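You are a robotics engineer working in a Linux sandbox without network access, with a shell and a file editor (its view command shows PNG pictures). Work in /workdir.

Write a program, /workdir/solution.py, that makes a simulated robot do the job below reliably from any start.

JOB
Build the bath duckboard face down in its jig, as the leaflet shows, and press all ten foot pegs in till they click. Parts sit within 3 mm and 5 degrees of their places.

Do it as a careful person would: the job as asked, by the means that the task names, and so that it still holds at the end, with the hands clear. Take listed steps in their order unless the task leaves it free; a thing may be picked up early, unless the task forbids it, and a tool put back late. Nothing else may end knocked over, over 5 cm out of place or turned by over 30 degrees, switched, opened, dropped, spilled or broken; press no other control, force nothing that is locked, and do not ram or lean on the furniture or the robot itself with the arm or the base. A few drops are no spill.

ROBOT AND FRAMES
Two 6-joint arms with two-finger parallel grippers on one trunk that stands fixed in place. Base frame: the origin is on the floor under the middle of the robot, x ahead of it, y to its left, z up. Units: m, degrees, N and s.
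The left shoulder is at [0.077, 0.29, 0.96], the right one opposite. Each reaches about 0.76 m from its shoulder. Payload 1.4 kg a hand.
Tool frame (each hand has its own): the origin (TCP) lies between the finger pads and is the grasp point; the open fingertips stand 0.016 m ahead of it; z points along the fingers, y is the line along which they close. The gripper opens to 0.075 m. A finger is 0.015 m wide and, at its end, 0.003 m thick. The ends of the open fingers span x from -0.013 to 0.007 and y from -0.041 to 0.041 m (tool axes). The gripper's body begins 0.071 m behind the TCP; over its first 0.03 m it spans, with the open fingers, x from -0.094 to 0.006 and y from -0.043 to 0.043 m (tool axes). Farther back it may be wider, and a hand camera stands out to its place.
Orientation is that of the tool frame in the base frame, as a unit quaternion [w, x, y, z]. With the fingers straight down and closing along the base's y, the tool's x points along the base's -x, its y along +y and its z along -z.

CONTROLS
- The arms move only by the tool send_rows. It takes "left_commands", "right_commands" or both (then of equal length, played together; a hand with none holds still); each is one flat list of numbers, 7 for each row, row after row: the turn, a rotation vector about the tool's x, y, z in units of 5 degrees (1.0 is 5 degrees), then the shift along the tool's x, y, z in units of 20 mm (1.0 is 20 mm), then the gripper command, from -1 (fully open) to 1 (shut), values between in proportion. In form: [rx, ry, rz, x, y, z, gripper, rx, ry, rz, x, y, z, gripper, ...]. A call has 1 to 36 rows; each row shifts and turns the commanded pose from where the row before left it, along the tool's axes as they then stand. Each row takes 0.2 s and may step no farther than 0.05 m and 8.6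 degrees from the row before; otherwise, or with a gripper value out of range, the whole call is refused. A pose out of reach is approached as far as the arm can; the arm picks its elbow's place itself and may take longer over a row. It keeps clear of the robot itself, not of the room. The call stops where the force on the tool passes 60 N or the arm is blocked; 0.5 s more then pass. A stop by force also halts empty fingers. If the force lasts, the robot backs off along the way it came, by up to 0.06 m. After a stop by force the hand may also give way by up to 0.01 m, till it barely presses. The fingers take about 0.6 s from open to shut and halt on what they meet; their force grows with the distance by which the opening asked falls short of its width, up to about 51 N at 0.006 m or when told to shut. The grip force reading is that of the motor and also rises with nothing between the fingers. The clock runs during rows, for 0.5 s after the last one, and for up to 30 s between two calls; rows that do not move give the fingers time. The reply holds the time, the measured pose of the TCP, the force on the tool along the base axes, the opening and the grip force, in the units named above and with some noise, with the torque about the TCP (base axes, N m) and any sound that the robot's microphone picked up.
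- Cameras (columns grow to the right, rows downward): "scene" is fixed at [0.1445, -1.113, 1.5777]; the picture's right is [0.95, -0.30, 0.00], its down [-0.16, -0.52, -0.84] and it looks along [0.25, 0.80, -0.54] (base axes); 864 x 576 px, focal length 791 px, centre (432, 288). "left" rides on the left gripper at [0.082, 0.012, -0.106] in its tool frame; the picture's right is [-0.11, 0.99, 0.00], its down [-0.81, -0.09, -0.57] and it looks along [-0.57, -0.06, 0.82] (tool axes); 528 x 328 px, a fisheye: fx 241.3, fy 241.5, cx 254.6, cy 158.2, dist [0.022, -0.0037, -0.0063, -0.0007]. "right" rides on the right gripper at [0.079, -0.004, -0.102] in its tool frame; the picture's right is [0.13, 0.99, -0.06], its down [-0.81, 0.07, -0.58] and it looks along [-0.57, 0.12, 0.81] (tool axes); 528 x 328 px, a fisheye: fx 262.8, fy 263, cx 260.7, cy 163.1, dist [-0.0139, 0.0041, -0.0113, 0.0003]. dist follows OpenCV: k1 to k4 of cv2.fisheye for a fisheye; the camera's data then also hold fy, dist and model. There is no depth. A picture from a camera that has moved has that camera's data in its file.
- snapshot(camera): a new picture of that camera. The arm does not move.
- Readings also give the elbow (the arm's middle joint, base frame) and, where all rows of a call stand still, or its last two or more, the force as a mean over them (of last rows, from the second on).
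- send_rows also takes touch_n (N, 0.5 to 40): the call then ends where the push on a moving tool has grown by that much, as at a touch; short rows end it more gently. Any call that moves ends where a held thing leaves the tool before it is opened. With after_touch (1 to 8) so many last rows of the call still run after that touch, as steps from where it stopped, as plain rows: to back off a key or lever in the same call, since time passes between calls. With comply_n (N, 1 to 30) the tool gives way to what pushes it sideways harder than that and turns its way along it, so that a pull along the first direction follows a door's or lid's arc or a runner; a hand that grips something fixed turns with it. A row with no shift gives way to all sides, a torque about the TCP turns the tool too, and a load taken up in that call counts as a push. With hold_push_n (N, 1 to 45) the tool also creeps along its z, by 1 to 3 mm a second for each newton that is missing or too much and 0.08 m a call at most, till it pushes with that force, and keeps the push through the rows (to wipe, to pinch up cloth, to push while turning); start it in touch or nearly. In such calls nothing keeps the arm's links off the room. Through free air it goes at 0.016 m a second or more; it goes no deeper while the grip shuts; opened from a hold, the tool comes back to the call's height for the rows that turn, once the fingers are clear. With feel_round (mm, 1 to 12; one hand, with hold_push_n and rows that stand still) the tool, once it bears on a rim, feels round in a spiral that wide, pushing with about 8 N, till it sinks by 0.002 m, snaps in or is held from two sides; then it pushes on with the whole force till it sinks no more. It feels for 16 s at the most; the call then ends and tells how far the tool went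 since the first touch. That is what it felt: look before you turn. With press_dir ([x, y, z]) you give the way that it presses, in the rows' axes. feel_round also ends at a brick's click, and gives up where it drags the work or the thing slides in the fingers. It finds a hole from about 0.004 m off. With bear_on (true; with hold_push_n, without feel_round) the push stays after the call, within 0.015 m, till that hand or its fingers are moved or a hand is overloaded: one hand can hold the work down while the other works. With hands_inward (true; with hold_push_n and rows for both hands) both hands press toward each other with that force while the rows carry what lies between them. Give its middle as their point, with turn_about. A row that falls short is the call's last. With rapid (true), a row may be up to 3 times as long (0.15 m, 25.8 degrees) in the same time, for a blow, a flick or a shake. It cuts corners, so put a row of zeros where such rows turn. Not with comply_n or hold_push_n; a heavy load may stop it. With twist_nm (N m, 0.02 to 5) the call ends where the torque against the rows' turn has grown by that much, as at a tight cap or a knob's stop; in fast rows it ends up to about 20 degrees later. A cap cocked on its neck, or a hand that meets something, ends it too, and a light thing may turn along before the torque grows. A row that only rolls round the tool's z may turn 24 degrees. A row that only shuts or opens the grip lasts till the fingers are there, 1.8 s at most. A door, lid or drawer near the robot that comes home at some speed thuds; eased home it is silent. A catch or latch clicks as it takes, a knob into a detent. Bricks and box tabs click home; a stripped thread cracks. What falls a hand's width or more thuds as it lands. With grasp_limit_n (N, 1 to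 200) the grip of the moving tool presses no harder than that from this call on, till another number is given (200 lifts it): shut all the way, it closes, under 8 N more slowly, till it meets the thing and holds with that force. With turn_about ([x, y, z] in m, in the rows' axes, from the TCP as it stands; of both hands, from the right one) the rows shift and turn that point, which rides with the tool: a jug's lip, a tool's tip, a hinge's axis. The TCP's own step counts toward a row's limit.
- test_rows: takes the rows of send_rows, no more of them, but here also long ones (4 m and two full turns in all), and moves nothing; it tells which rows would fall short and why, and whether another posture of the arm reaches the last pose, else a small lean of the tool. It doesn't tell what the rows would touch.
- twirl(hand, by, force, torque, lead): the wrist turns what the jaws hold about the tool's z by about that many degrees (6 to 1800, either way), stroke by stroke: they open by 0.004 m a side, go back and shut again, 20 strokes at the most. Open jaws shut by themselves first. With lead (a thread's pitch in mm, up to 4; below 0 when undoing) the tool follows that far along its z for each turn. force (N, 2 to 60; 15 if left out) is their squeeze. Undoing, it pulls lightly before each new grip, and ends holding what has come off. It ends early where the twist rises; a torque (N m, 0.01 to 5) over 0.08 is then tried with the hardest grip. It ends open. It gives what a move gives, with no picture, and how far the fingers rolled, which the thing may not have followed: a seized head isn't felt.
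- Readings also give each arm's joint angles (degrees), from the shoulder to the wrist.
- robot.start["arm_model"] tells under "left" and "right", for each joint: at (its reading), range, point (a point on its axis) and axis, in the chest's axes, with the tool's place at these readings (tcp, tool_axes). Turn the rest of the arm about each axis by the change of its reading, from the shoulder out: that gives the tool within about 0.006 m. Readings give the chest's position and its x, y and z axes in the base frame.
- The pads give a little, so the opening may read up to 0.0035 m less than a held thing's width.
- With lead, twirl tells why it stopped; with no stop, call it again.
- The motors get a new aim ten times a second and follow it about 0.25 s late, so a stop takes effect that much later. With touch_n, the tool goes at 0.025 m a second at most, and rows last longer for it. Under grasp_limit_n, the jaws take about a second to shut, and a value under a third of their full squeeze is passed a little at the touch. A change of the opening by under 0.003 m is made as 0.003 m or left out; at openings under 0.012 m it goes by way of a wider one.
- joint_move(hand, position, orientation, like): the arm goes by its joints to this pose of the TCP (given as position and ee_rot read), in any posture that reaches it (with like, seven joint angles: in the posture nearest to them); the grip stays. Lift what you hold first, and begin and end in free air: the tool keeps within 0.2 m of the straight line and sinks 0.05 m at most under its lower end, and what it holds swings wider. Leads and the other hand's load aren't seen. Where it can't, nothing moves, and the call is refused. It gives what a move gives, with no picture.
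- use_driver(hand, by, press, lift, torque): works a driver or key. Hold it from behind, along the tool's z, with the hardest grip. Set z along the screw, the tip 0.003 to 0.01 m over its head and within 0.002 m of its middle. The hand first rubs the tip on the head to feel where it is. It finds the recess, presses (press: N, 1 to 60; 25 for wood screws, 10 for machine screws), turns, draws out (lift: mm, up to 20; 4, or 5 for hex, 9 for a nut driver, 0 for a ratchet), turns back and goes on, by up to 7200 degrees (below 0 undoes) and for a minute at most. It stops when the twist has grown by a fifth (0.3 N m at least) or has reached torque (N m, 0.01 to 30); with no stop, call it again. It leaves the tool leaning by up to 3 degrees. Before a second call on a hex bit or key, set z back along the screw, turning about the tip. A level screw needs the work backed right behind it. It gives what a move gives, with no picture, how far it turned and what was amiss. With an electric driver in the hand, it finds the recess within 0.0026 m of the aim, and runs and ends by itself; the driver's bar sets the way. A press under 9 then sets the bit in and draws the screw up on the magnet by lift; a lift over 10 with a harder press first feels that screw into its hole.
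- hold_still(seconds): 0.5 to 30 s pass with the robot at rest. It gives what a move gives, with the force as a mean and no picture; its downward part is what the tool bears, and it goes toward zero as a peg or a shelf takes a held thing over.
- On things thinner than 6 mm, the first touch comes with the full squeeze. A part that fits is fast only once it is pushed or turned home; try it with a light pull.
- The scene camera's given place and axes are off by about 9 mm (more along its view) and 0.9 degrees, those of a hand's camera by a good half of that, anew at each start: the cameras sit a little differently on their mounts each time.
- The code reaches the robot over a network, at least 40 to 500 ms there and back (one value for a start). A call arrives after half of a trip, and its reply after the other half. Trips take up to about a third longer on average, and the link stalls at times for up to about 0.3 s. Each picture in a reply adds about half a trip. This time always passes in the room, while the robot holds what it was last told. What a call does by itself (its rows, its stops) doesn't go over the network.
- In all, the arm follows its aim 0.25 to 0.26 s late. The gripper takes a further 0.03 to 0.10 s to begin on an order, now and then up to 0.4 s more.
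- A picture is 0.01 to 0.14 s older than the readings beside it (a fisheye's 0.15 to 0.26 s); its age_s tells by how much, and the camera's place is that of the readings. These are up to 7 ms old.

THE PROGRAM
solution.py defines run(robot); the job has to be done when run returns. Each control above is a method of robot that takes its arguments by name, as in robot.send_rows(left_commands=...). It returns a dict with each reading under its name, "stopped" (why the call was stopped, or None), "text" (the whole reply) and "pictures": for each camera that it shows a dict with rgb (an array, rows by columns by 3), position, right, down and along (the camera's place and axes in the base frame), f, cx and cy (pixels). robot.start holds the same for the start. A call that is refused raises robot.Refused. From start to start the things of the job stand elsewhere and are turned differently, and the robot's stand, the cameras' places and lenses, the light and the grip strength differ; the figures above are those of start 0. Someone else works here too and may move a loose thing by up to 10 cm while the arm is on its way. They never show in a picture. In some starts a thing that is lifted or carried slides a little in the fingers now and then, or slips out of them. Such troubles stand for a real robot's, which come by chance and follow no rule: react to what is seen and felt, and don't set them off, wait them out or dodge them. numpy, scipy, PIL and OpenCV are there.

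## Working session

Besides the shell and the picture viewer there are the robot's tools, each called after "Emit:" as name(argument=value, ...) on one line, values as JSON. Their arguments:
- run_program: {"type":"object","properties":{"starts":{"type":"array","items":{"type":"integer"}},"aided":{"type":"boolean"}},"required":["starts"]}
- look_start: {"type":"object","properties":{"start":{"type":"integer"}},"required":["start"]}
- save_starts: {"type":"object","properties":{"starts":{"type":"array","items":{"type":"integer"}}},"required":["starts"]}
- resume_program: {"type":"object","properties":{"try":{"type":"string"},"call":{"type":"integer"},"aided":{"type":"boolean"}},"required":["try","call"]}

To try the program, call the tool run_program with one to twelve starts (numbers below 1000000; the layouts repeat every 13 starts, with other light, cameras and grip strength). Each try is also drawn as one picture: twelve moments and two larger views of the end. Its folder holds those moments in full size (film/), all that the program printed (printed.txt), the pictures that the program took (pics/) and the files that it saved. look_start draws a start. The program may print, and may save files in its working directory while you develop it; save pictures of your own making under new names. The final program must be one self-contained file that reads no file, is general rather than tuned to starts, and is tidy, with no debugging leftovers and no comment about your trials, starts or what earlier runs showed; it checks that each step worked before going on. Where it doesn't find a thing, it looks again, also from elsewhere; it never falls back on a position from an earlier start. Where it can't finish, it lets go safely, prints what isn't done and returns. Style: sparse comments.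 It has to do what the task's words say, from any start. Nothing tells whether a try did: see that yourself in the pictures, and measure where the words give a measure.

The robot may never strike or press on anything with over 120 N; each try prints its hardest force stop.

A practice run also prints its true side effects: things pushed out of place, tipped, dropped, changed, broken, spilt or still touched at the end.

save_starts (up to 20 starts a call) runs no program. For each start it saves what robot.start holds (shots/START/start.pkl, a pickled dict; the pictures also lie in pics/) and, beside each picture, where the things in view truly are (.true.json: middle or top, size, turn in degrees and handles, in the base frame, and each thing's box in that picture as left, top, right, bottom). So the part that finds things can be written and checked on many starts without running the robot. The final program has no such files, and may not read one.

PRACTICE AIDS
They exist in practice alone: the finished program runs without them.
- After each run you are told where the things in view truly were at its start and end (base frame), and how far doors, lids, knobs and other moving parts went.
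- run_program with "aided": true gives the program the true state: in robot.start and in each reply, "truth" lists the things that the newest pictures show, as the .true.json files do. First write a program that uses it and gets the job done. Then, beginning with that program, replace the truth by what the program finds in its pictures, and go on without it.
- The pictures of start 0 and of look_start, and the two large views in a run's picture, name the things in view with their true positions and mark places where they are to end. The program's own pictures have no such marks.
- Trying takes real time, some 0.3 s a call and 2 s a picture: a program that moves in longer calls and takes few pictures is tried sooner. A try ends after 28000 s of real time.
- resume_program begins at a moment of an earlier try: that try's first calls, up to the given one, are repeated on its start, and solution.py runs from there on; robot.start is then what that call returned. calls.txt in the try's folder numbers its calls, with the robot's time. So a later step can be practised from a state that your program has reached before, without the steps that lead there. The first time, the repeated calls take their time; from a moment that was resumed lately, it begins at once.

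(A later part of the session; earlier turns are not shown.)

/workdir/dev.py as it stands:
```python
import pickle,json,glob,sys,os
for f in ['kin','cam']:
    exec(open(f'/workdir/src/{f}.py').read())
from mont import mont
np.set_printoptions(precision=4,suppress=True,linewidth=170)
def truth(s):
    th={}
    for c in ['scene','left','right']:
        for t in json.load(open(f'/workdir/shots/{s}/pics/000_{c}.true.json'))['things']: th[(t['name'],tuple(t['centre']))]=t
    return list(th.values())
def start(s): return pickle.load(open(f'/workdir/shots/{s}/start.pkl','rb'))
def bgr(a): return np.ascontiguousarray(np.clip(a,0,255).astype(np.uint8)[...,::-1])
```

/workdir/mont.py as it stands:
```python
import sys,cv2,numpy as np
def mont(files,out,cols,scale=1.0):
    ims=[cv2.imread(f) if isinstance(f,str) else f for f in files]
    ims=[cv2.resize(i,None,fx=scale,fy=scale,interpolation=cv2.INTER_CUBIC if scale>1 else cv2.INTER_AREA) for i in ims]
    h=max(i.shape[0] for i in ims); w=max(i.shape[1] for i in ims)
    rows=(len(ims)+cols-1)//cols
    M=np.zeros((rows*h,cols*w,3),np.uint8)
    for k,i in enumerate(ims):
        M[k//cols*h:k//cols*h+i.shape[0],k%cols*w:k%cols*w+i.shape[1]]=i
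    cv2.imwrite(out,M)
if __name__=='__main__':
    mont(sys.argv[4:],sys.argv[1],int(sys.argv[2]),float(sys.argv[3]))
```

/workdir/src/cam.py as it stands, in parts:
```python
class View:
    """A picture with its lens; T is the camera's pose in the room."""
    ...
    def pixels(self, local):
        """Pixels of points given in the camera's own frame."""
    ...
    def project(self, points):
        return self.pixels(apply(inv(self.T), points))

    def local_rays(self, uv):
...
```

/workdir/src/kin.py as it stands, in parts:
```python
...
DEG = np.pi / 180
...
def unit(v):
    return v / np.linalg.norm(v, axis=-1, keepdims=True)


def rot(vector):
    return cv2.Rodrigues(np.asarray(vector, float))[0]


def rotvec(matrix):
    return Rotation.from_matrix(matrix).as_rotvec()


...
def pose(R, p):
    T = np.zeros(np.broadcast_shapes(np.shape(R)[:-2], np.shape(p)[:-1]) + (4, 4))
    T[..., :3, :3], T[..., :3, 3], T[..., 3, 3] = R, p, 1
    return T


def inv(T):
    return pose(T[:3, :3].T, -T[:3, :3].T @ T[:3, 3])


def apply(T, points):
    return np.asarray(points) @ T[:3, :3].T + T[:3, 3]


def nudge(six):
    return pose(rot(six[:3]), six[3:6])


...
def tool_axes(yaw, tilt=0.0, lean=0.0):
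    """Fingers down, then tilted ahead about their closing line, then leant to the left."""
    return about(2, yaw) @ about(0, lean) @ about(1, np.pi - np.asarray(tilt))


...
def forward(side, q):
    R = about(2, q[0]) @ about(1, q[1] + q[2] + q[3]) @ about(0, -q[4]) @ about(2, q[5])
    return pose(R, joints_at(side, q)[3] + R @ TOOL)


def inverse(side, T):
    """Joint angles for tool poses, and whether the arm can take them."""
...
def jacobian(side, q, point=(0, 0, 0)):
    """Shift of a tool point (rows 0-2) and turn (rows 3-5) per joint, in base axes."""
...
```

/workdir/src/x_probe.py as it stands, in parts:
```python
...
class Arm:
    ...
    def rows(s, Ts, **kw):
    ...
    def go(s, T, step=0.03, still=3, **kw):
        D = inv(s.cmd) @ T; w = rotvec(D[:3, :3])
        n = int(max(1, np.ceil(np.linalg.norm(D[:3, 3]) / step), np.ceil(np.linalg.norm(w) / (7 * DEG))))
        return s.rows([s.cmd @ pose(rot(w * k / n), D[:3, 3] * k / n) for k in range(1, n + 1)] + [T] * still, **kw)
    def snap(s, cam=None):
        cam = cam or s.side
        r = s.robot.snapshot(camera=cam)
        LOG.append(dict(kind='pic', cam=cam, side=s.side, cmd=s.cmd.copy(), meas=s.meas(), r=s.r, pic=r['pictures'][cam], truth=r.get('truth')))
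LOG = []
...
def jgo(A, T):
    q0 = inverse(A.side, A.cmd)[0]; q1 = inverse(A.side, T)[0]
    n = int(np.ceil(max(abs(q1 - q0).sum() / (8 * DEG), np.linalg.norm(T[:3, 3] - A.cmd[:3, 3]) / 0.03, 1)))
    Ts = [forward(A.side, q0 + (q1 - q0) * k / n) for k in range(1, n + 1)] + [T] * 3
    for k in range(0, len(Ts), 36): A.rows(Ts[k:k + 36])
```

```bash
cd /workdir
cat > t6.py <<'E'
from dev import *
ims=[]
for s in [0,1,2,3,4,6,7,8,9,11,12]:
    d=pickle.load(open(f'runs/007_start{s}/log.pkl','rb'))
    P=[e for e in d['log'] if e['kind']=='pic']
    th=P[0]['truth']; pg=np.array([t['centre'] for t in th if 'peg' in t['name']]); c=pg[:6].mean(0)+[0.08,0,0]
    e=P[-4]; v=View(e['pic'])
    g=np.mgrid[0.15:-0.15:-0.00065,0.15:-0.15:-0.00065]
    W=np.stack([g[0]+c[0],g[1]+c[1],0*g[0]+c[2]-0.01],-1)
    uv=v.project(W).astype(np.float32)
    im=bgr(cv2.remap(v.rgb,uv[...,0],uv[...,1],cv2.INTER_CUBIC)); cv2.putText(im,str(s),(5,25),0,1,(0,255,0),2); ims.append(im)
mont(ims,'v/a.png',4)
E
python3 t6.py
```

```text
(no output)
```

View /workdir/v/a.png

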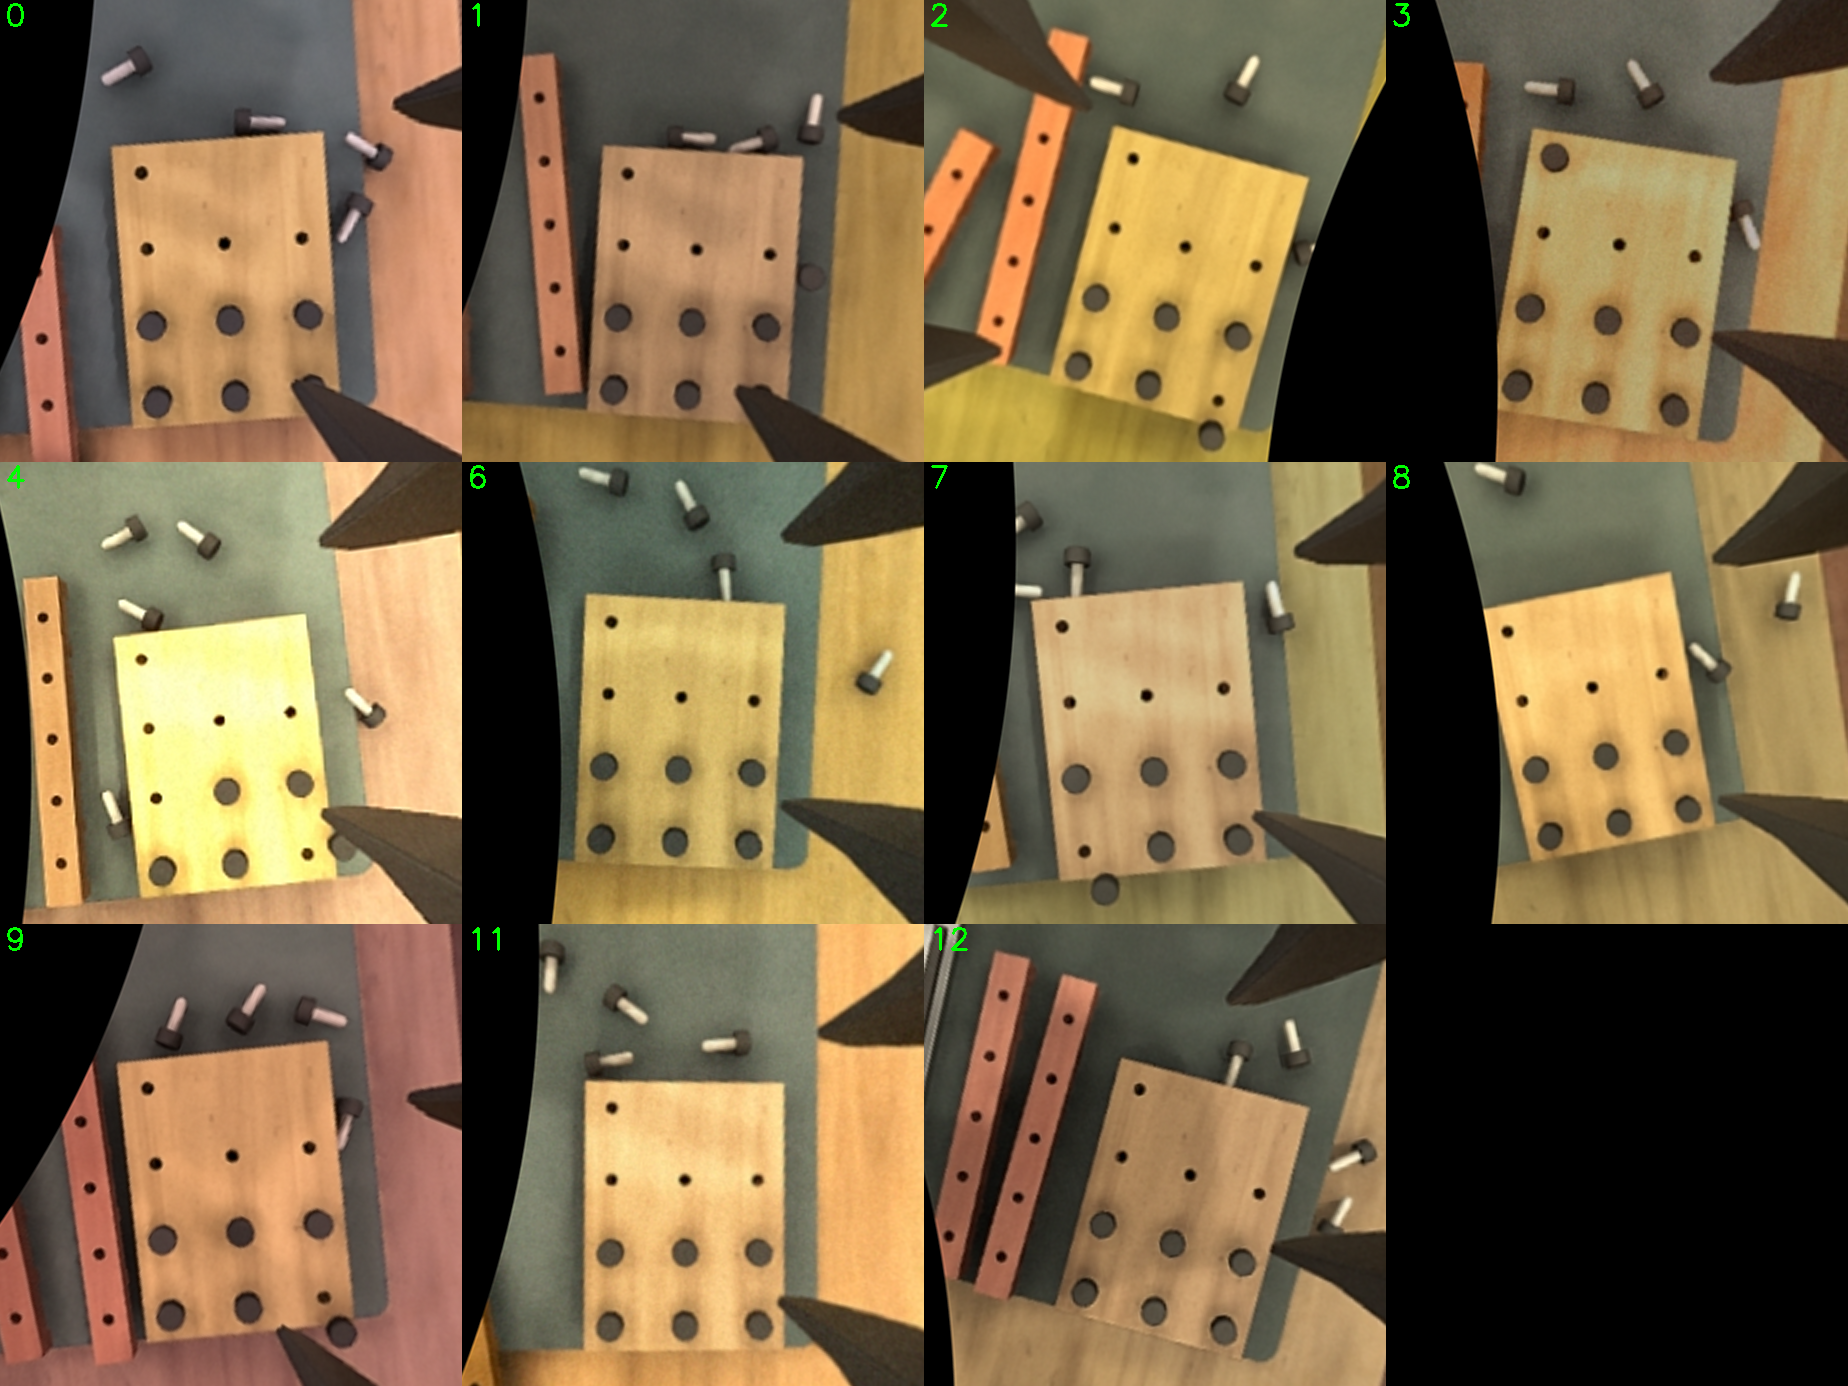

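```bash
cd /workdir
cat > src/x4.py <<'E'
np.set_printoptions(precision=2,suppress=True,linewidth=200)
def probe(robot):
    L = Arm(robot, 'left'); Rr = Arm(robot, 'right')
    j = robot.start['truth'][0]; jig = np.array(j['centre']); z0 = j['foot_top_z'][0]
    Tj = pose(rot([0,0,j['yaw']*DEG]), [jig[0], jig[1], z0])
    s = j['size'][0]/0.27
    R = tool_axes(24*DEG, 0); L.grip=-0.0
    L.go(pose(R, apply(Tj, [-0.04*s, -0.107, 0.07])))
    L.go(pose(R, apply(Tj, [-0.04*s, -0.107, 0.04]))); L.grip=1; L.rows([L.cmd]*6); L.snap(); print(L.r['left_grip_width'])
    for y in (-.115,-.125,-.135):
        L.go(pose(R, apply(Tj, [-0.04*s, y, 0.04])), step=0.004); L.snap(); print(L.r['left_position'], L.r['left_mean force'], LOG[-1]['truth'][0])
    L.go(pose(R, apply(Tj, [-0.04*s, -0.107, 0.04]))); L.grip=0; L.rows([L.cmd]*4)
    L.go(pose(R, apply(Tj, [-0.04*s, -0.107, 0.15])))
    L.grip=1
    jgo(L, pose(tool_axes(0,0),[0.33,0.02,0.9]))
    jgo(Rr, pose(tool_axes(90*DEG,40*DEG),[0.34,-0.2,0.95]))
    jgo(Rr, pose(tool_axes(90*DEG,55*DEG),[0.34,-0.04,0.925])); Rr.snap(); L.snap(); L.snap('scene')
    L.grip=-1; jgo(L, pose(tool_axes(0,0),[0.33,0.06,0.9])); Rr.snap()
    jgo(L, pose(tool_axes(0,0),[0.33,0.15,0.87])); jgo(Rr, pose(tool_axes(90*DEG,70*DEG),[0.34,-0.04,1.0])); Rr.snap()
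    jgo(L, pose(tool_axes(85*DEG,0),[0.33,0.2,0.87])); Rr.snap()
    L.grip=1; L.rows([L.cmd]*5); Rr.snap()
E
cat src/kin.py src/x_probe.py src/x4.py > solution.py
```

```text
(no output)
```

Emit:
run_program(starts=[5], aided=true)

```text
start 5: the program ran to its end; ended at 43 s after 28 calls; force stops 0; side effects: none; picture: runs/008_start5/film.png
truly, at the start (base frame, m): duckboard jig middle [0.504, 0.227, 0.757], turned -66.0 degrees; cypress slat middle [0.444, 0.397, 0.749], turned -171.0 degrees; cypress slat middle [0.423, 0.451, 0.749], turned -166.0 degrees; cypress slat middle [0.416, 0.497, 0.749], turned 16.0 degrees; cypress slat middle [0.389, 0.568, 0.749], turned -165.0 degrees; cypress slat middle [0.395, 0.618, 0.749], turned -164.0 degrees; notched batten middle [0.324, 0.06, 0.744], turned -174.0 degrees; notched batten middle [0.531, -0.008, 0.751], turned 102.0 degrees; foot peg middle [0.439, -0.076, 0.761], turned -31.0 degrees; foot peg middle [0.452, -0.127, 0.761], turned -54.0 degrees; foot peg middle [0.459, -0.158, 0.761], turned -19.0 degrees; foot peg middle [0.498, -0.052, 0.762], turned 39.0 degrees; foot peg middle [0.509, -0.095, 0.762], turned -16.0 degrees; foot peg middle [0.525, -0.158, 0.761], turned 144.0 degrees; foot peg middle [0.646, -0.032, 0.751], turned -106.0 degrees; foot peg middle [0.651, -0.105, 0.751], turned 157.0 degrees
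truly, at the end (base frame, m): duckboard jig middle [0.504, 0.227, 0.757], turned -66.0 degrees; cypress slat middle [0.444, 0.397, 0.749], turned -171.0 degrees; cypress slat middle [0.423, 0.451, 0.749], turned -166.0 degrees; cypress slat middle [0.416, 0.497, 0.749], turned 16.0 degrees; cypress slat middle [0.389, 0.568, 0.749], turned -165.0 degrees; cypress slat middle [0.395, 0.618, 0.749], turned -164.0 degrees; notched batten middle [0.324, 0.06, 0.744], turned -174.0 degrees; notched batten middle [0.531, -0.008, 0.751], turned 102.0 degrees; foot peg middle [0.439, -0.076, 0.761], turned -31.0 degrees; foot peg middle [0.452, -0.127, 0.761], turned -54.0 degrees; foot peg middle [0.459, -0.158, 0.761], turned -19.0 degrees; foot peg middle [0.498, -0.052, 0.762], turned 39.0 degrees; foot peg middle [0.509, -0.095, 0.762], turned -16.0 degrees; foot peg middle [0.525, -0.158, 0.761], turned 144.0 degrees; foot peg middle [0.646, -0.032, 0.751], turned -16.0 degrees; foot peg middle [0.65, -0.105, 0.751], turned -114.0 degrees
0.0
[0.3851, 0.2143, 0.7844] [5.21, -0.35, 0.14] {'name': 'duckboard jig', 'centre': [0.504, 0.227, 0.757], 'size': [0.254, 0.226, 0.029], 'yaw': -66.0, 'tilt': 0, 'foot_top_z': [0.743, 0.772]}
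[0.3711, 0.2115, 0.7801] [5.87, -0.44, -1.43] {'name': 'duckboard jig', 'centre': [0.504, 0.227, 0.757], 'size': [0.254, 0.226, 0.029], 'yaw': -66.0, 'tilt': 0, 'foot_top_z': [0.743, 0.772]}
[0.3626, 0.2073, 0.7802] [5.25, -0.24, -1.68] {'name': 'duckboard jig', 'centre': [0.504, 0.227, 0.757], 'size': [0.254, 0.226, 0.029], 'yaw': -66.0, 'tilt': 0, 'foot_top_z': [0.743, 0.772]}
```

```bash
cd /workdir; cat > t6.py <<'E'
from dev import *
d=pickle.load(open(f'runs/008_start5/log.pkl','rb'))
P=[bgr(e['pic']['rgb']) for e in d['log'] if e['kind']=='pic']
mont([P[0],P[4],P[7],P[8],P[9],P[10]],'v/a.png',2,1.6)
E
python3 t6.py
```

```text
(no output)
```

View /workdir/v/a.png

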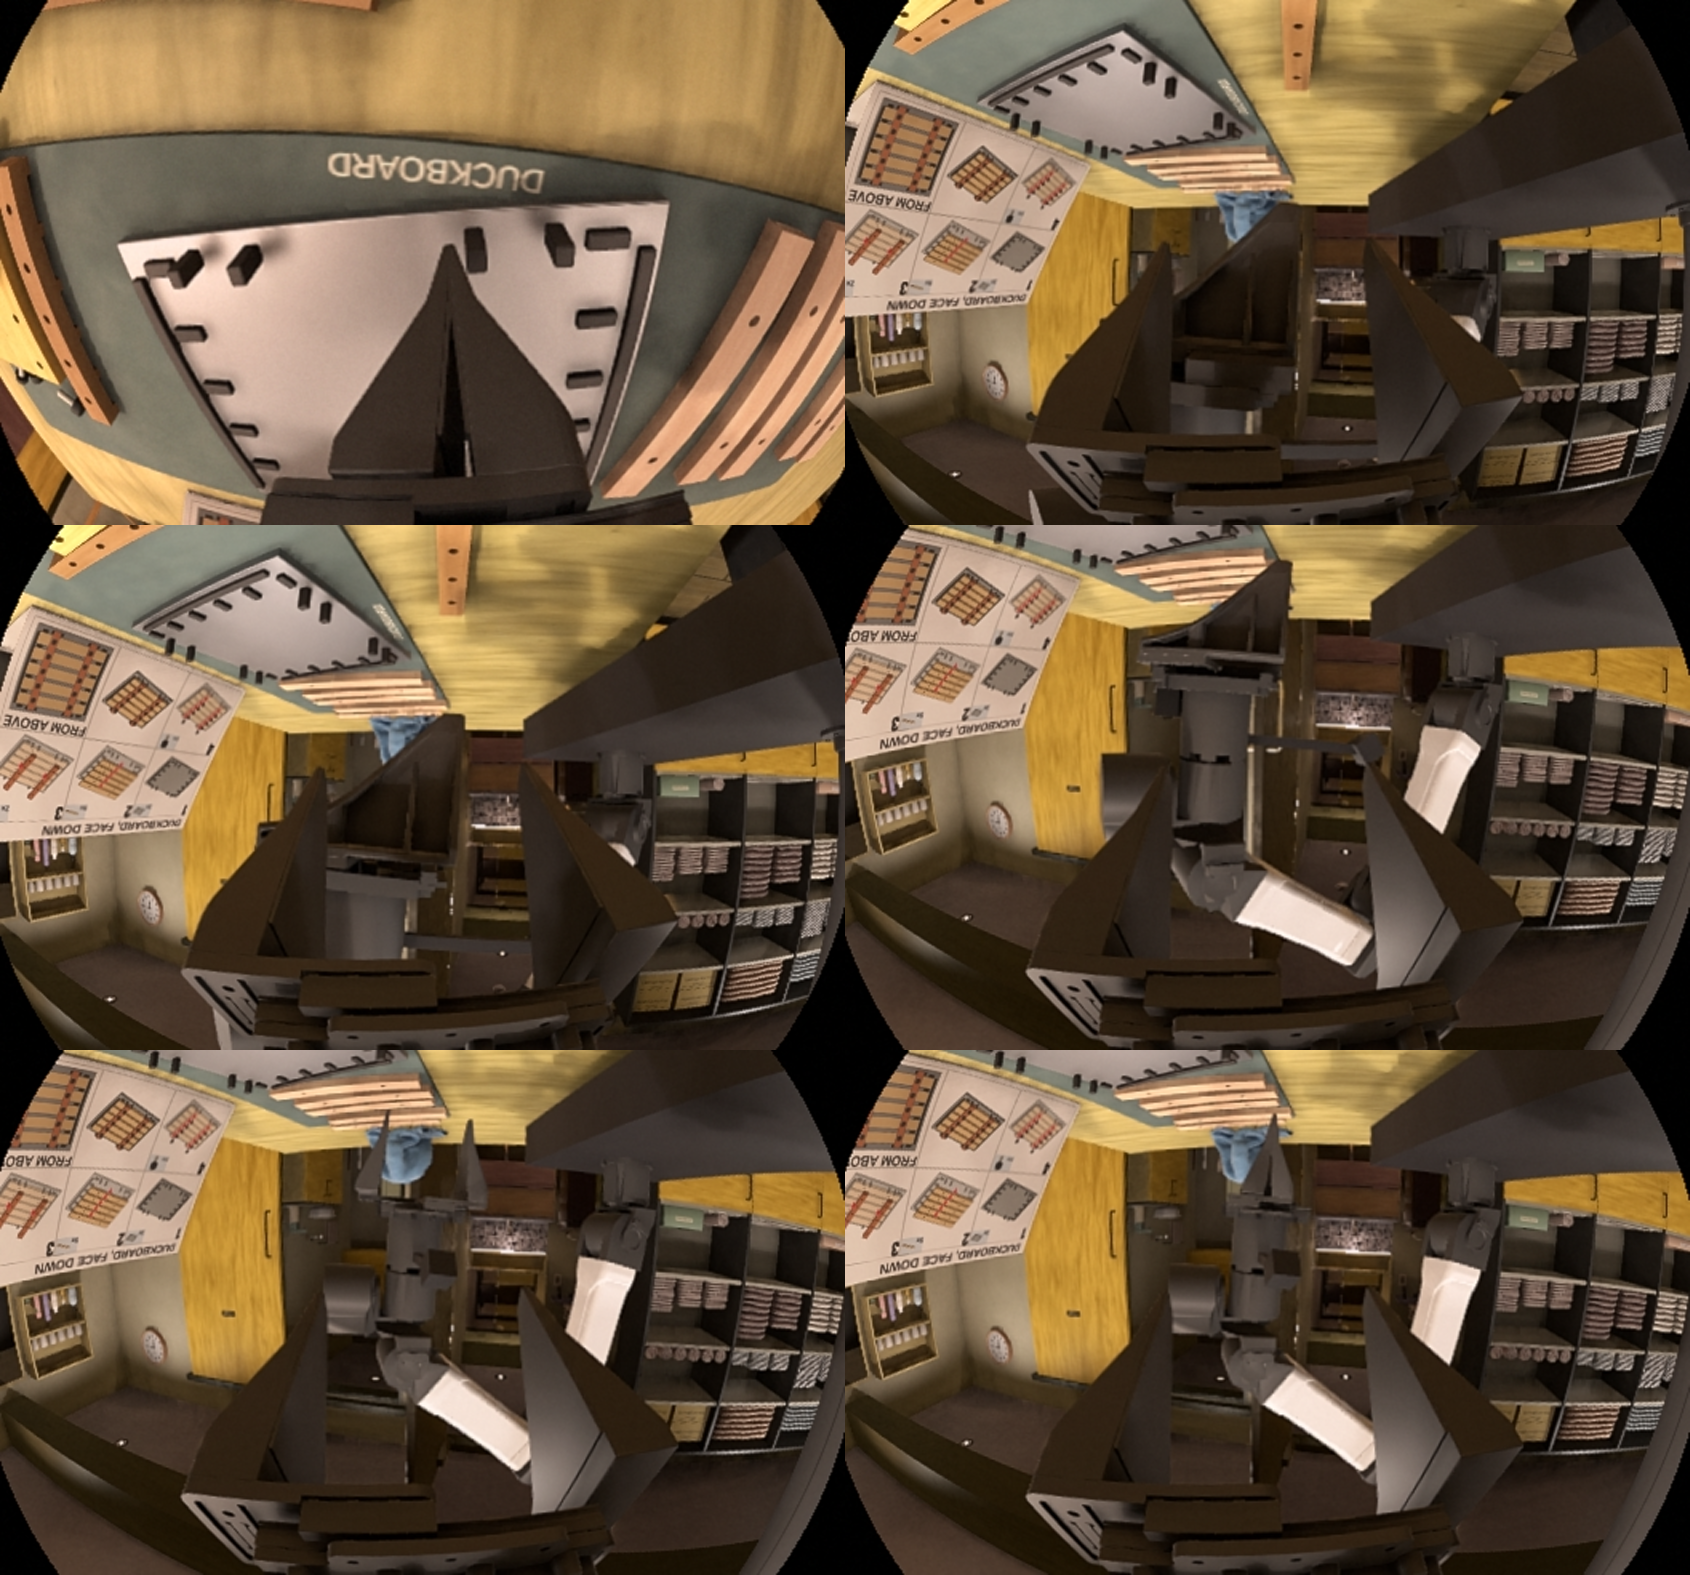

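```bash
cd /workdir
cat >> dev.py <<'E'
def tool0(st,side):
    m=st['arm_model'][side]
    return pose(Rotation.from_matrix(np.array(m['tool_axes']).T).as_matrix(), np.array(m['tcp']) + [0, 0, 0.96])
def survey(s):
    d=pickle.load(open(f'/workdir/runs/007_start{s}/log.pkl','rb'))
    return d['start'],[e for e in d['log'] if e['kind']=='pic']
E
cat > t6.py <<'E'
from dev import *
ims=[]
for s in [0,4,6]:
    st,P=survey(s)
    for k in (3,9):
        e=P[k]; v=View(e['pic']); v.T=inv(e['meas'])@v.T
        g=np.mgrid[0.03:-0.075:-0.0002,-0.05:0.05:0.0002]
        W=np.stack([0*g[0]+0.007,g[1],g[0]],-1)
        uv=v.project(W).astype(np.float32)
        im=bgr(255*(cv2.remap(v.rgb,uv[...,0],uv[...,1],cv2.INTER_CUBIC).clip(0)/255)**0.6)
        for a in range(0,530,50): cv2.line(im,(a,0),(a,600),(0,255,0),1);cv2.line(im,(0,a),(600,a),(0,255,0),1)
        ims.append(im); print(e['r'][e['side']+'_grip_width'])
mont(ims,'v/a.png',3)
# stand corners and camera cube by triangulation
def tri(obs):
    A=np.zeros((3,3));b=np.zeros(3)
    for T,r in obs:
        d=T[:3,:3]@r; M=np.eye(3)-np.outer(d,d); A+=M;b+=M@T[:3,3]
    return np.linalg.solve(A,b)
def o(s,uv,side=None):
    st=start(s);v=View(st['pictures']['scene']); return (inv(tool0(st,side))@v.T if side else v.T),v.local_rays(uv)
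print('top right front',tri([o(0,(272,495)),o(2,(651,170)),o(3,(617,119)),o(6,(644,192))]))
print('bottom right front',tri([o(0,(277,529)),o(2,(641,190)),o(3,(612,138))]))
print('top left front',tri([o(4,(361,426)),o(5,(236,163)),o(8,(549,411))]),tri([o(4,(364,457)),o(8,(548,443)),o(5,(244,193))]))
print('cube',tri([o(0,(248,371),'right'),o(0,(247,131),'left'),o(2,(556,498),'left'),o(5,(239,56),'left'),o(6,(446,386),'left'),o(7,(293,369),'left'),o(9,(411,425),'left'),o(10,(239,153),'left'),o(13,(138,101),'left')]))
E
python3 t6.py
```

```text
0.026
0.0
0.026
0.0
0.0259
0.0
top right front [ 0.1518 -0.4171  0.8586]
bottom right front [ 0.1392 -0.4274  0.8037]
top left front [0.1718 0.423  0.8441] [0.1712 0.4204 0.7864]
cube [ 0.0789  0.0041 -0.1197]
```

View /workdir/v/a.png

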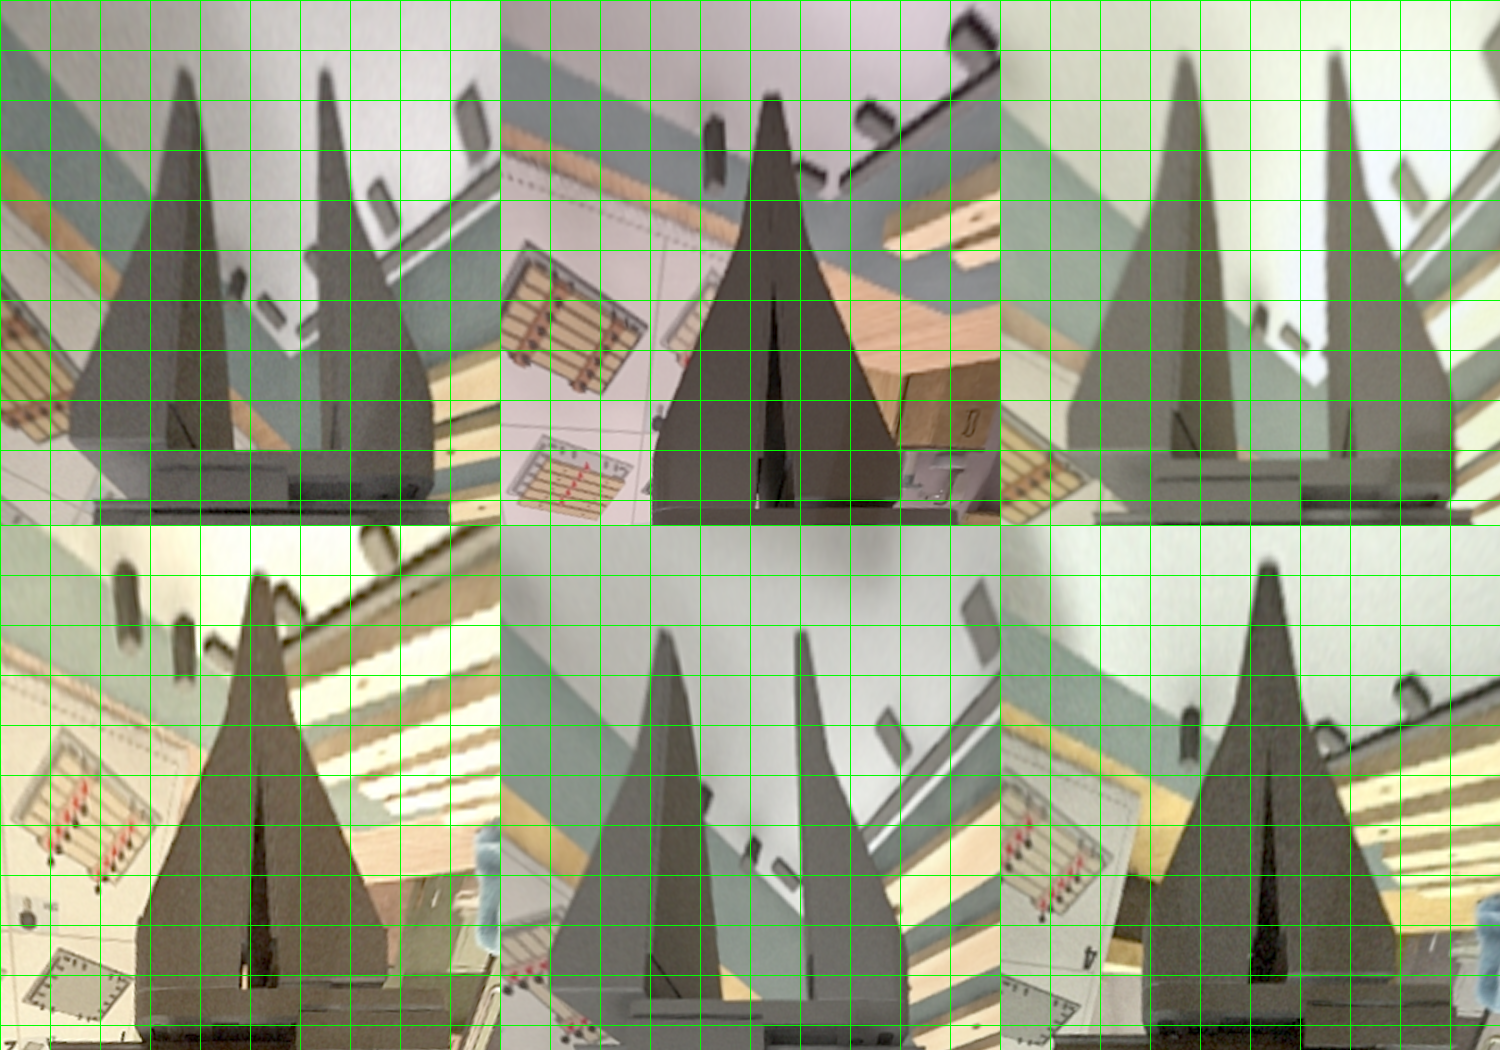

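```bash
cd /workdir
cat > src/x5.py <<'E'
np.set_printoptions(precision=2,suppress=True,linewidth=200)
def probe(robot):
    L = Arm(robot, 'left')
    j = robot.start['truth'][0]; jig = np.array(j['centre']); z0 = j['foot_top_z'][0]
    Tj = pose(rot([0,0,j['yaw']*DEG]), [jig[0], jig[1], z0])
    s = j['size'][0]/0.27
    L.go(pose(tool_axes(0,15*DEG),[0.55,0.2,0.83]))
    q0 = inverse('left', L.cmd)[0]
    amp = np.array([.06,.12,.12,.12,.08,.08])*DEG
    for k in list(range(0,25))+list(range(25,-15,-1)):
        L.rows([forward('left', q0+amp*k)])
    R = tool_axes(24*DEG, 0); L.grip=-0.0
    L.go(pose(R, apply(Tj, [-0.046*s, -0.117, 0.07])))
    L.go(pose(R, apply(Tj, [-0.046*s, -0.117, 0.033]))); L.grip=1; L.rows([L.cmd]*6); L.snap(); print(L.r['left_grip_width'])
    for y in (-.125,-.135,-.145):
        L.go(pose(R, apply(Tj, [-0.046*s, y, 0.033])), step=0.004); L.snap(); print(L.r['left_position'], L.r['left_mean force'], LOG[-1]['truth'][0])
    L.go(pose(R, apply(Tj, [-0.046*s, -0.117, 0.033]))); L.grip=0; L.rows([L.cmd]*4)
    L.go(pose(R, apply(Tj, [-0.046*s, -0.117, 0.15])))
E
cat src/kin.py src/x_probe.py src/x5.py > solution.py
cat > fingerfit.py <<'E'
from dev import *
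NAMES='y0 t0 x1 t1 z1 x2 t2 z2 xb xc yc bias'.split()
D0=np.array([0,2,7,7.3,-13,7,24.5,-52,-3,-80,0,0])*1e-3
def outline(D,w):
    y0,t0,x1,t1,z1,x2,t2,z2,xb,xc,yc,b=D
    segs=[((.007,y0,.016),(.007,t0,.016),[.3,.5,.7],(0,0,1)),((.007,t0,.016),(x1,t1,z1),np.linspace(.08,.92,10),(0,1,0)),((x1,t1,z1),(x2,t2,z2),np.linspace(.05,.9,10),(0,1,0)),((xb,y0,.016),(xc,yc,-.05),np.linspace(.03,.9,12),(0,-1,0))]
    R=[]
    for sg in (-1,1):
        for a,b,ts,o in segs:
            a=np.array(a);b=np.array(b);m=np.array([1,sg,1])
            for t in ts: R.append(np.r_[(a+t*(b-a)+[0,w/2,0])*m,unit(b-a)*m,o*m])
    R=np.array(R);return R[:,:3],R[:,3:6],R[:,6:]
def normals(v,T,P,t,o):
    uv=v.pixels(apply(T,P)); t=unit(v.pixels(apply(T,P+1e-4*t))-uv); n=t[:,::-1]*[1,-1]
    return uv,n*np.sign((n*(v.pixels(apply(T,P+1e-4*o))-uv)).sum(1))[:,None]
sample=lambda im,uv:cv2.remap(im,*np.moveaxis(np.float32(uv),-1,0).copy(),cv2.INTER_LINEAR)
def meas(v,uv,n,reach):
    g=cv2.GaussianBlur(v.rgb.mean(2),(0,0),0.6)
    st=np.arange(-reach-1,reach+1.01,0.5)
    pr=sample(g,uv[:,None]+n[:,None]*st[None,:,None])
    gr=(pr[:,2:]-pr[:,:-2]); st=st[1:-1]
    peak=(gr[:,1:-1]>=gr[:,2:])&(gr[:,1:-1]>gr[:,:-2])
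    sc=np.where(peak,gr[:,1:-1],0)*np.exp(-0.5*(st[1:-1]/reach)**2)
    k=sc.argmax(1)+1; r=np.arange(len(k))
    a,b,c=gr[r,k-1],gr[r,k],gr[r,k+1]
    return uv+n*(st[k]+0.25*(a-c)/np.minimum(a-2*b+c,-1e-6)*(sc.max(1)>6))[:,None],sc.max(1)>6
arms=[]
for s in [0,1,2,3,4,6,7,8,9,11,12]:
    st,P=survey(s)
    for side in ('left','right'):
        X=inv(tool0(st,side))@View(st['pictures'][side]).T
        vs=[(View(e['pic']),e['r'][side+'_grip_width']) for e in P if e['cam']==side and e['r'][side+'_grip_width']>0.02][:4]
        G=np.mgrid[-12:13,-12:13,-14:15:2].reshape(3,-1).T*1e-3; sc=0
        for v,w in vs:
            p,t,o=outline(D0,w); uv,n=normals(v,inv(X),p,t,o)
            g=np.log(cv2.GaussianBlur(v.rgb.mean(2),(0,0),1.2)+10); gx=cv2.Sobel(g,cv2.CV_32F,1,0); gy=cv2.Sobel(g,cv2.CV_32F,0,1);m=np.hypot(gx,gy)+.5
            U=v.pixels(apply(inv(X),p)+G[:,None]); sc=sc+(sample(gx/m,U)*n[:,0]+sample(gy/m,U)*n[:,1]).mean(1)
        arms.append([X,np.r_[0,0,0,G[sc.argmax()]],vs,s,side])
D=D0.copy()
for reach in (5,4,3,2,2,2):
    A=np.eye(len(D))*1e3;b=np.zeros(len(D));rr=[]
    for a in arms:
        X,x,vs=a[:3]; M=[]
        for v,w in vs:
            uv,n=normals(v,nudge(x)@inv(X),*outline(D,w)); M.append((*meas(v,uv,n,reach),n))
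        f=lambda x,D:np.concatenate([(((v.pixels(apply(nudge(x)@inv(X),outline(D,w)[0]))-m[0])*m[2]).sum(1)+D[-1]*1e3)*m[1] for (v,w),m in zip(vs,M)]+[x[:3]/0.02])
        o=optimize.least_squares(f,x,args=(D,),loss='cauchy',f_scale=reach/4,x_scale=.01); a[1]=x=o.x
        r=f(x,D); sw=(1+(r/(reach/4))**2)[:,None]**-.5; rr.append(np.median(abs(r[r!=0])))
        Jp=np.array([(f(x+e*1e-6,D)-r)/1e-6 for e in np.eye(6)]).T*sw; Jd=np.array([(f(x,D+e*1e-6)-r)/1e-6 for e in np.eye(len(D))]).T*sw
        Jd-=Jp@np.linalg.lstsq(Jp,Jd,rcond=None)[0];A+=Jd.T@Jd;b-=Jd.T@(r*sw[:,0])
    D+=np.linalg.solve(A,b); print(np.mean(rr).round(3),dict(zip(NAMES,(D*1000).round(2).tolist())))
xs=np.array([a[1] for a in arms])*([1/DEG]*3+[1e3]*3); print(xs.mean(0),xs.std(0),abs(xs).max(0))
pickle.dump({(a[3],a[4]):(a[0],a[0]@inv(nudge(a[1]))) for a in arms},open('handeye.pkl','wb'))
E
python3 fingerfit.py
```

```text
0.447 {'y0': 0.3, 't0': 2.48, 'x1': 7.09, 't1': 7.5, 'z1': -11.13, 'x2': 7.2, 't2': 26.91, 'z2': -57.44, 'xb': -1.65, 'xc': -74.3, 'yc': 2.19, 'bias': 0.57}
0.22 {'y0': -0.2, 't0': 2.79, 'x1': 6.95, 't1': 7.61, 'z1': -10.63, 'x2': 7.06, 't2': 17.65, 'z2': -35.9, 'xb': -3.74, 'xc': -66.24, 'yc': 2.75, 'bias': -0.06}
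0.177 {'y0': -0.43, 't0': 2.89, 'x1': 7.08, 't1': 7.66, 'z1': -10.99, 'x2': 7.08, 't2': 15.95, 'z2': -30.55, 'xb': -3.78, 'xc': -64.65, 'yc': 2.88, 'bias': -0.21}
0.149 {'y0': -0.46, 't0': 2.89, 'x1': 7.04, 't1': 7.67, 'z1': -10.89, 'x2': 7.08, 't2': 16.74, 'z2': -32.57, 'xb': -4.01, 'xc': -64.22, 'yc': 2.87, 'bias': -0.24}
0.148 {'y0': -0.5, 't0': 2.91, 'x1': 7.04, 't1': 7.69, 'z1': -10.92, 'x2': 7.06, 't2': 18.27, 'z2': -36.27, 'xb': -4.18, 'xc': -63.96, 'yc': 2.82, 'bias': -0.3}
0.147 {'y0': -0.5, 't0': 2.91, 'x1': 7.05, 't1': 7.68, 'z1': -10.93, 'x2': 7.0, 't2': 19.11, 'z2': -38.21, 'xb': -4.23, 'xc': -63.9, 'yc': 2.84, 'bias': -0.29}
[ 0.0234 -0.0722 -0.0748  2.0239  0.9112 -0.1393] [0.2406 0.2976 0.3172 3.2448 2.8445 6.0253] [ 0.5482  0.5813  0.7216  8.0333  7.8641 13.3259]
```

Emit:
run_program(starts=[5], aided=true)

```text
start 5: the program ran to its end; ended at 70 s after 79 calls; force stops 0; side effects: none; picture: runs/009_start5/film.png
truly, at the start (base frame, m): duckboard jig middle [0.504, 0.227, 0.757], turned -66.0 degrees; cypress slat middle [0.444, 0.397, 0.749], turned -171.0 degrees; cypress slat middle [0.423, 0.451, 0.749], turned -166.0 degrees; cypress slat middle [0.416, 0.497, 0.749], turned 16.0 degrees; cypress slat middle [0.389, 0.568, 0.749], turned -165.0 degrees; cypress slat middle [0.395, 0.618, 0.749], turned -164.0 degrees; notched batten middle [0.324, 0.06, 0.744], turned -174.0 degrees; notched batten middle [0.531, -0.008, 0.751], turned 102.0 degrees; foot peg middle [0.439, -0.076, 0.761], turned -31.0 degrees; foot peg middle [0.452, -0.127, 0.761], turned -54.0 degrees; foot peg middle [0.459, -0.158, 0.761], turned -19.0 degrees; foot peg middle [0.498, -0.052, 0.762], turned 39.0 degrees; foot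 peg middle [0.509, -0.095, 0.762], turned -16.0 degrees; foot peg middle [0.525, -0.158, 0.761], turned 144.0 degrees; foot peg middle [0.646, -0.032, 0.751], turned -106.0 degrees; foot peg middle [0.651, -0.105, 0.751], turned 157.0 degrees
truly, at the end (base frame, m): duckboard jig middle [0.504, 0.227, 0.757], turned -66.0 degrees; cypress slat middle [0.444, 0.397, 0.749], turned -171.0 degrees; cypress slat middle [0.423, 0.451, 0.749], turned -166.0 degrees; cypress slat middle [0.416, 0.497, 0.749], turned 16.0 degrees; cypress slat middle [0.389, 0.568, 0.749], turned -165.0 degrees; cypress slat middle [0.395, 0.618, 0.749], turned -164.0 degrees; notched batten middle [0.324, 0.06, 0.744], turned -174.0 degrees; notched batten middle [0.531, -0.008, 0.751], turned 102.0 degrees; foot peg middle [0.439, -0.076, 0.761], turned -31.0 degrees; foot peg middle [0.452, -0.127, 0.761], turned -54.0 degrees; foot peg middle [0.459, -0.158, 0.761], turned -19.0 degrees; foot peg middle [0.498, -0.052, 0.762], turned 39.0 degrees; foot peg middle [0.509, -0.095, 0.762], turned -16.0 degrees; foot peg middle [0.525, -0.158, 0.761], turned 144.0 degrees; foot peg middle [0.645, -0.031, 0.751], turned 165.0 degrees; foot peg middle [0.65, -0.105, 0.751], turned -114.0 degrees
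0.0
[0.3712, 0.2178, 0.7753] [4.56, -0.37, -0.78] {'name': 'duckboard jig', 'centre': [0.504, 0.227, 0.757], 'size': [0.254, 0.226, 0.029], 'yaw': -66.0, 'tilt': 0, 'foot_top_z': [0.743, 0.772]}
[0.361, 0.2149, 0.7728] [5.34, -0.39, -1.82] {'name': 'duckboard jig', 'centre': [0.504, 0.227, 0.757], 'size': [0.254, 0.226, 0.029], 'yaw': -66.0, 'tilt': 0, 'foot_top_z': [0.743, 0.772]}
[0.3517, 0.2108, 0.7727] [5.54, -0.02, -2.22] {'name': 'duckboard jig', 'centre': [0.504, 0.227, 0.757], 'size': [0.254, 0.226, 0.029], 'yaw': -66.0, 'tilt': 0, 'foot_top_z': [0.743, 0.772]}
```

```bash
cd /workdir
cat > t7.py <<'E'
from dev import *
d=pickle.load(open('runs/009_start5/log.pkl','rb'))
def qread(r,side):
    a=np.array(r[side+'_joint angles'])[[0,1,3,4,5,6]]; a[4]-=90
    q=a*DEG*([-1,1,1,1,1,-1] if side=='left' else [1,1,1,1,-1,1])
    T=forward(side,q);J=jacobian(side,q); w=r[side+'_ee_rot']
    e=np.r_[(r[side+'_position']-T[:3,3])/1e-4,rotvec(Rotation.from_quat(w[1:]+w[:1]).as_matrix()@T[:3,:3].T)/8e-4,np.zeros(6)]
    A=np.r_[J[:3]/1e-4,J[3:]/8e-4,np.eye(6)/6e-4]
    x,res=np.linalg.lstsq(A,e,rcond=None)[:2]
    return q+x,res[0]
L=d['log'][:66]
Q=np.array([qread(e['r'],'left')[0] for e in L]);C=np.array([inverse('left',e['cmd'])[0] for e in L])
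print(np.mean([qread(e['r'],'left')[1] for e in L]))
im=np.full((600,1500,3),255,np.uint8)
for k in range(6):
    o=np.array([k%3*500+20,k//3*300+190]); sc=100 if k in(0,4,5) else 50
    for y in np.arange(-1,3.1,0.5) if sc==50 else np.arange(-1,1.6,.5): cv2.line(im,(int(o[0]),int(o[1]-y*sc)),(int(o[0]+460),int(o[1]-y*sc)),(220,220,220))
    for A,c in ((C,(255,0,0)),(Q,(0,0,255))):
        cv2.polylines(im,[np.int32(np.c_[np.arange(len(L))*7,-(A[:,k]-C[0,k])/DEG*sc]+o)],False,c)
cv2.imwrite('v/a.png',im)
E
python3 t7.py
```

```text
5.092430011824659
```

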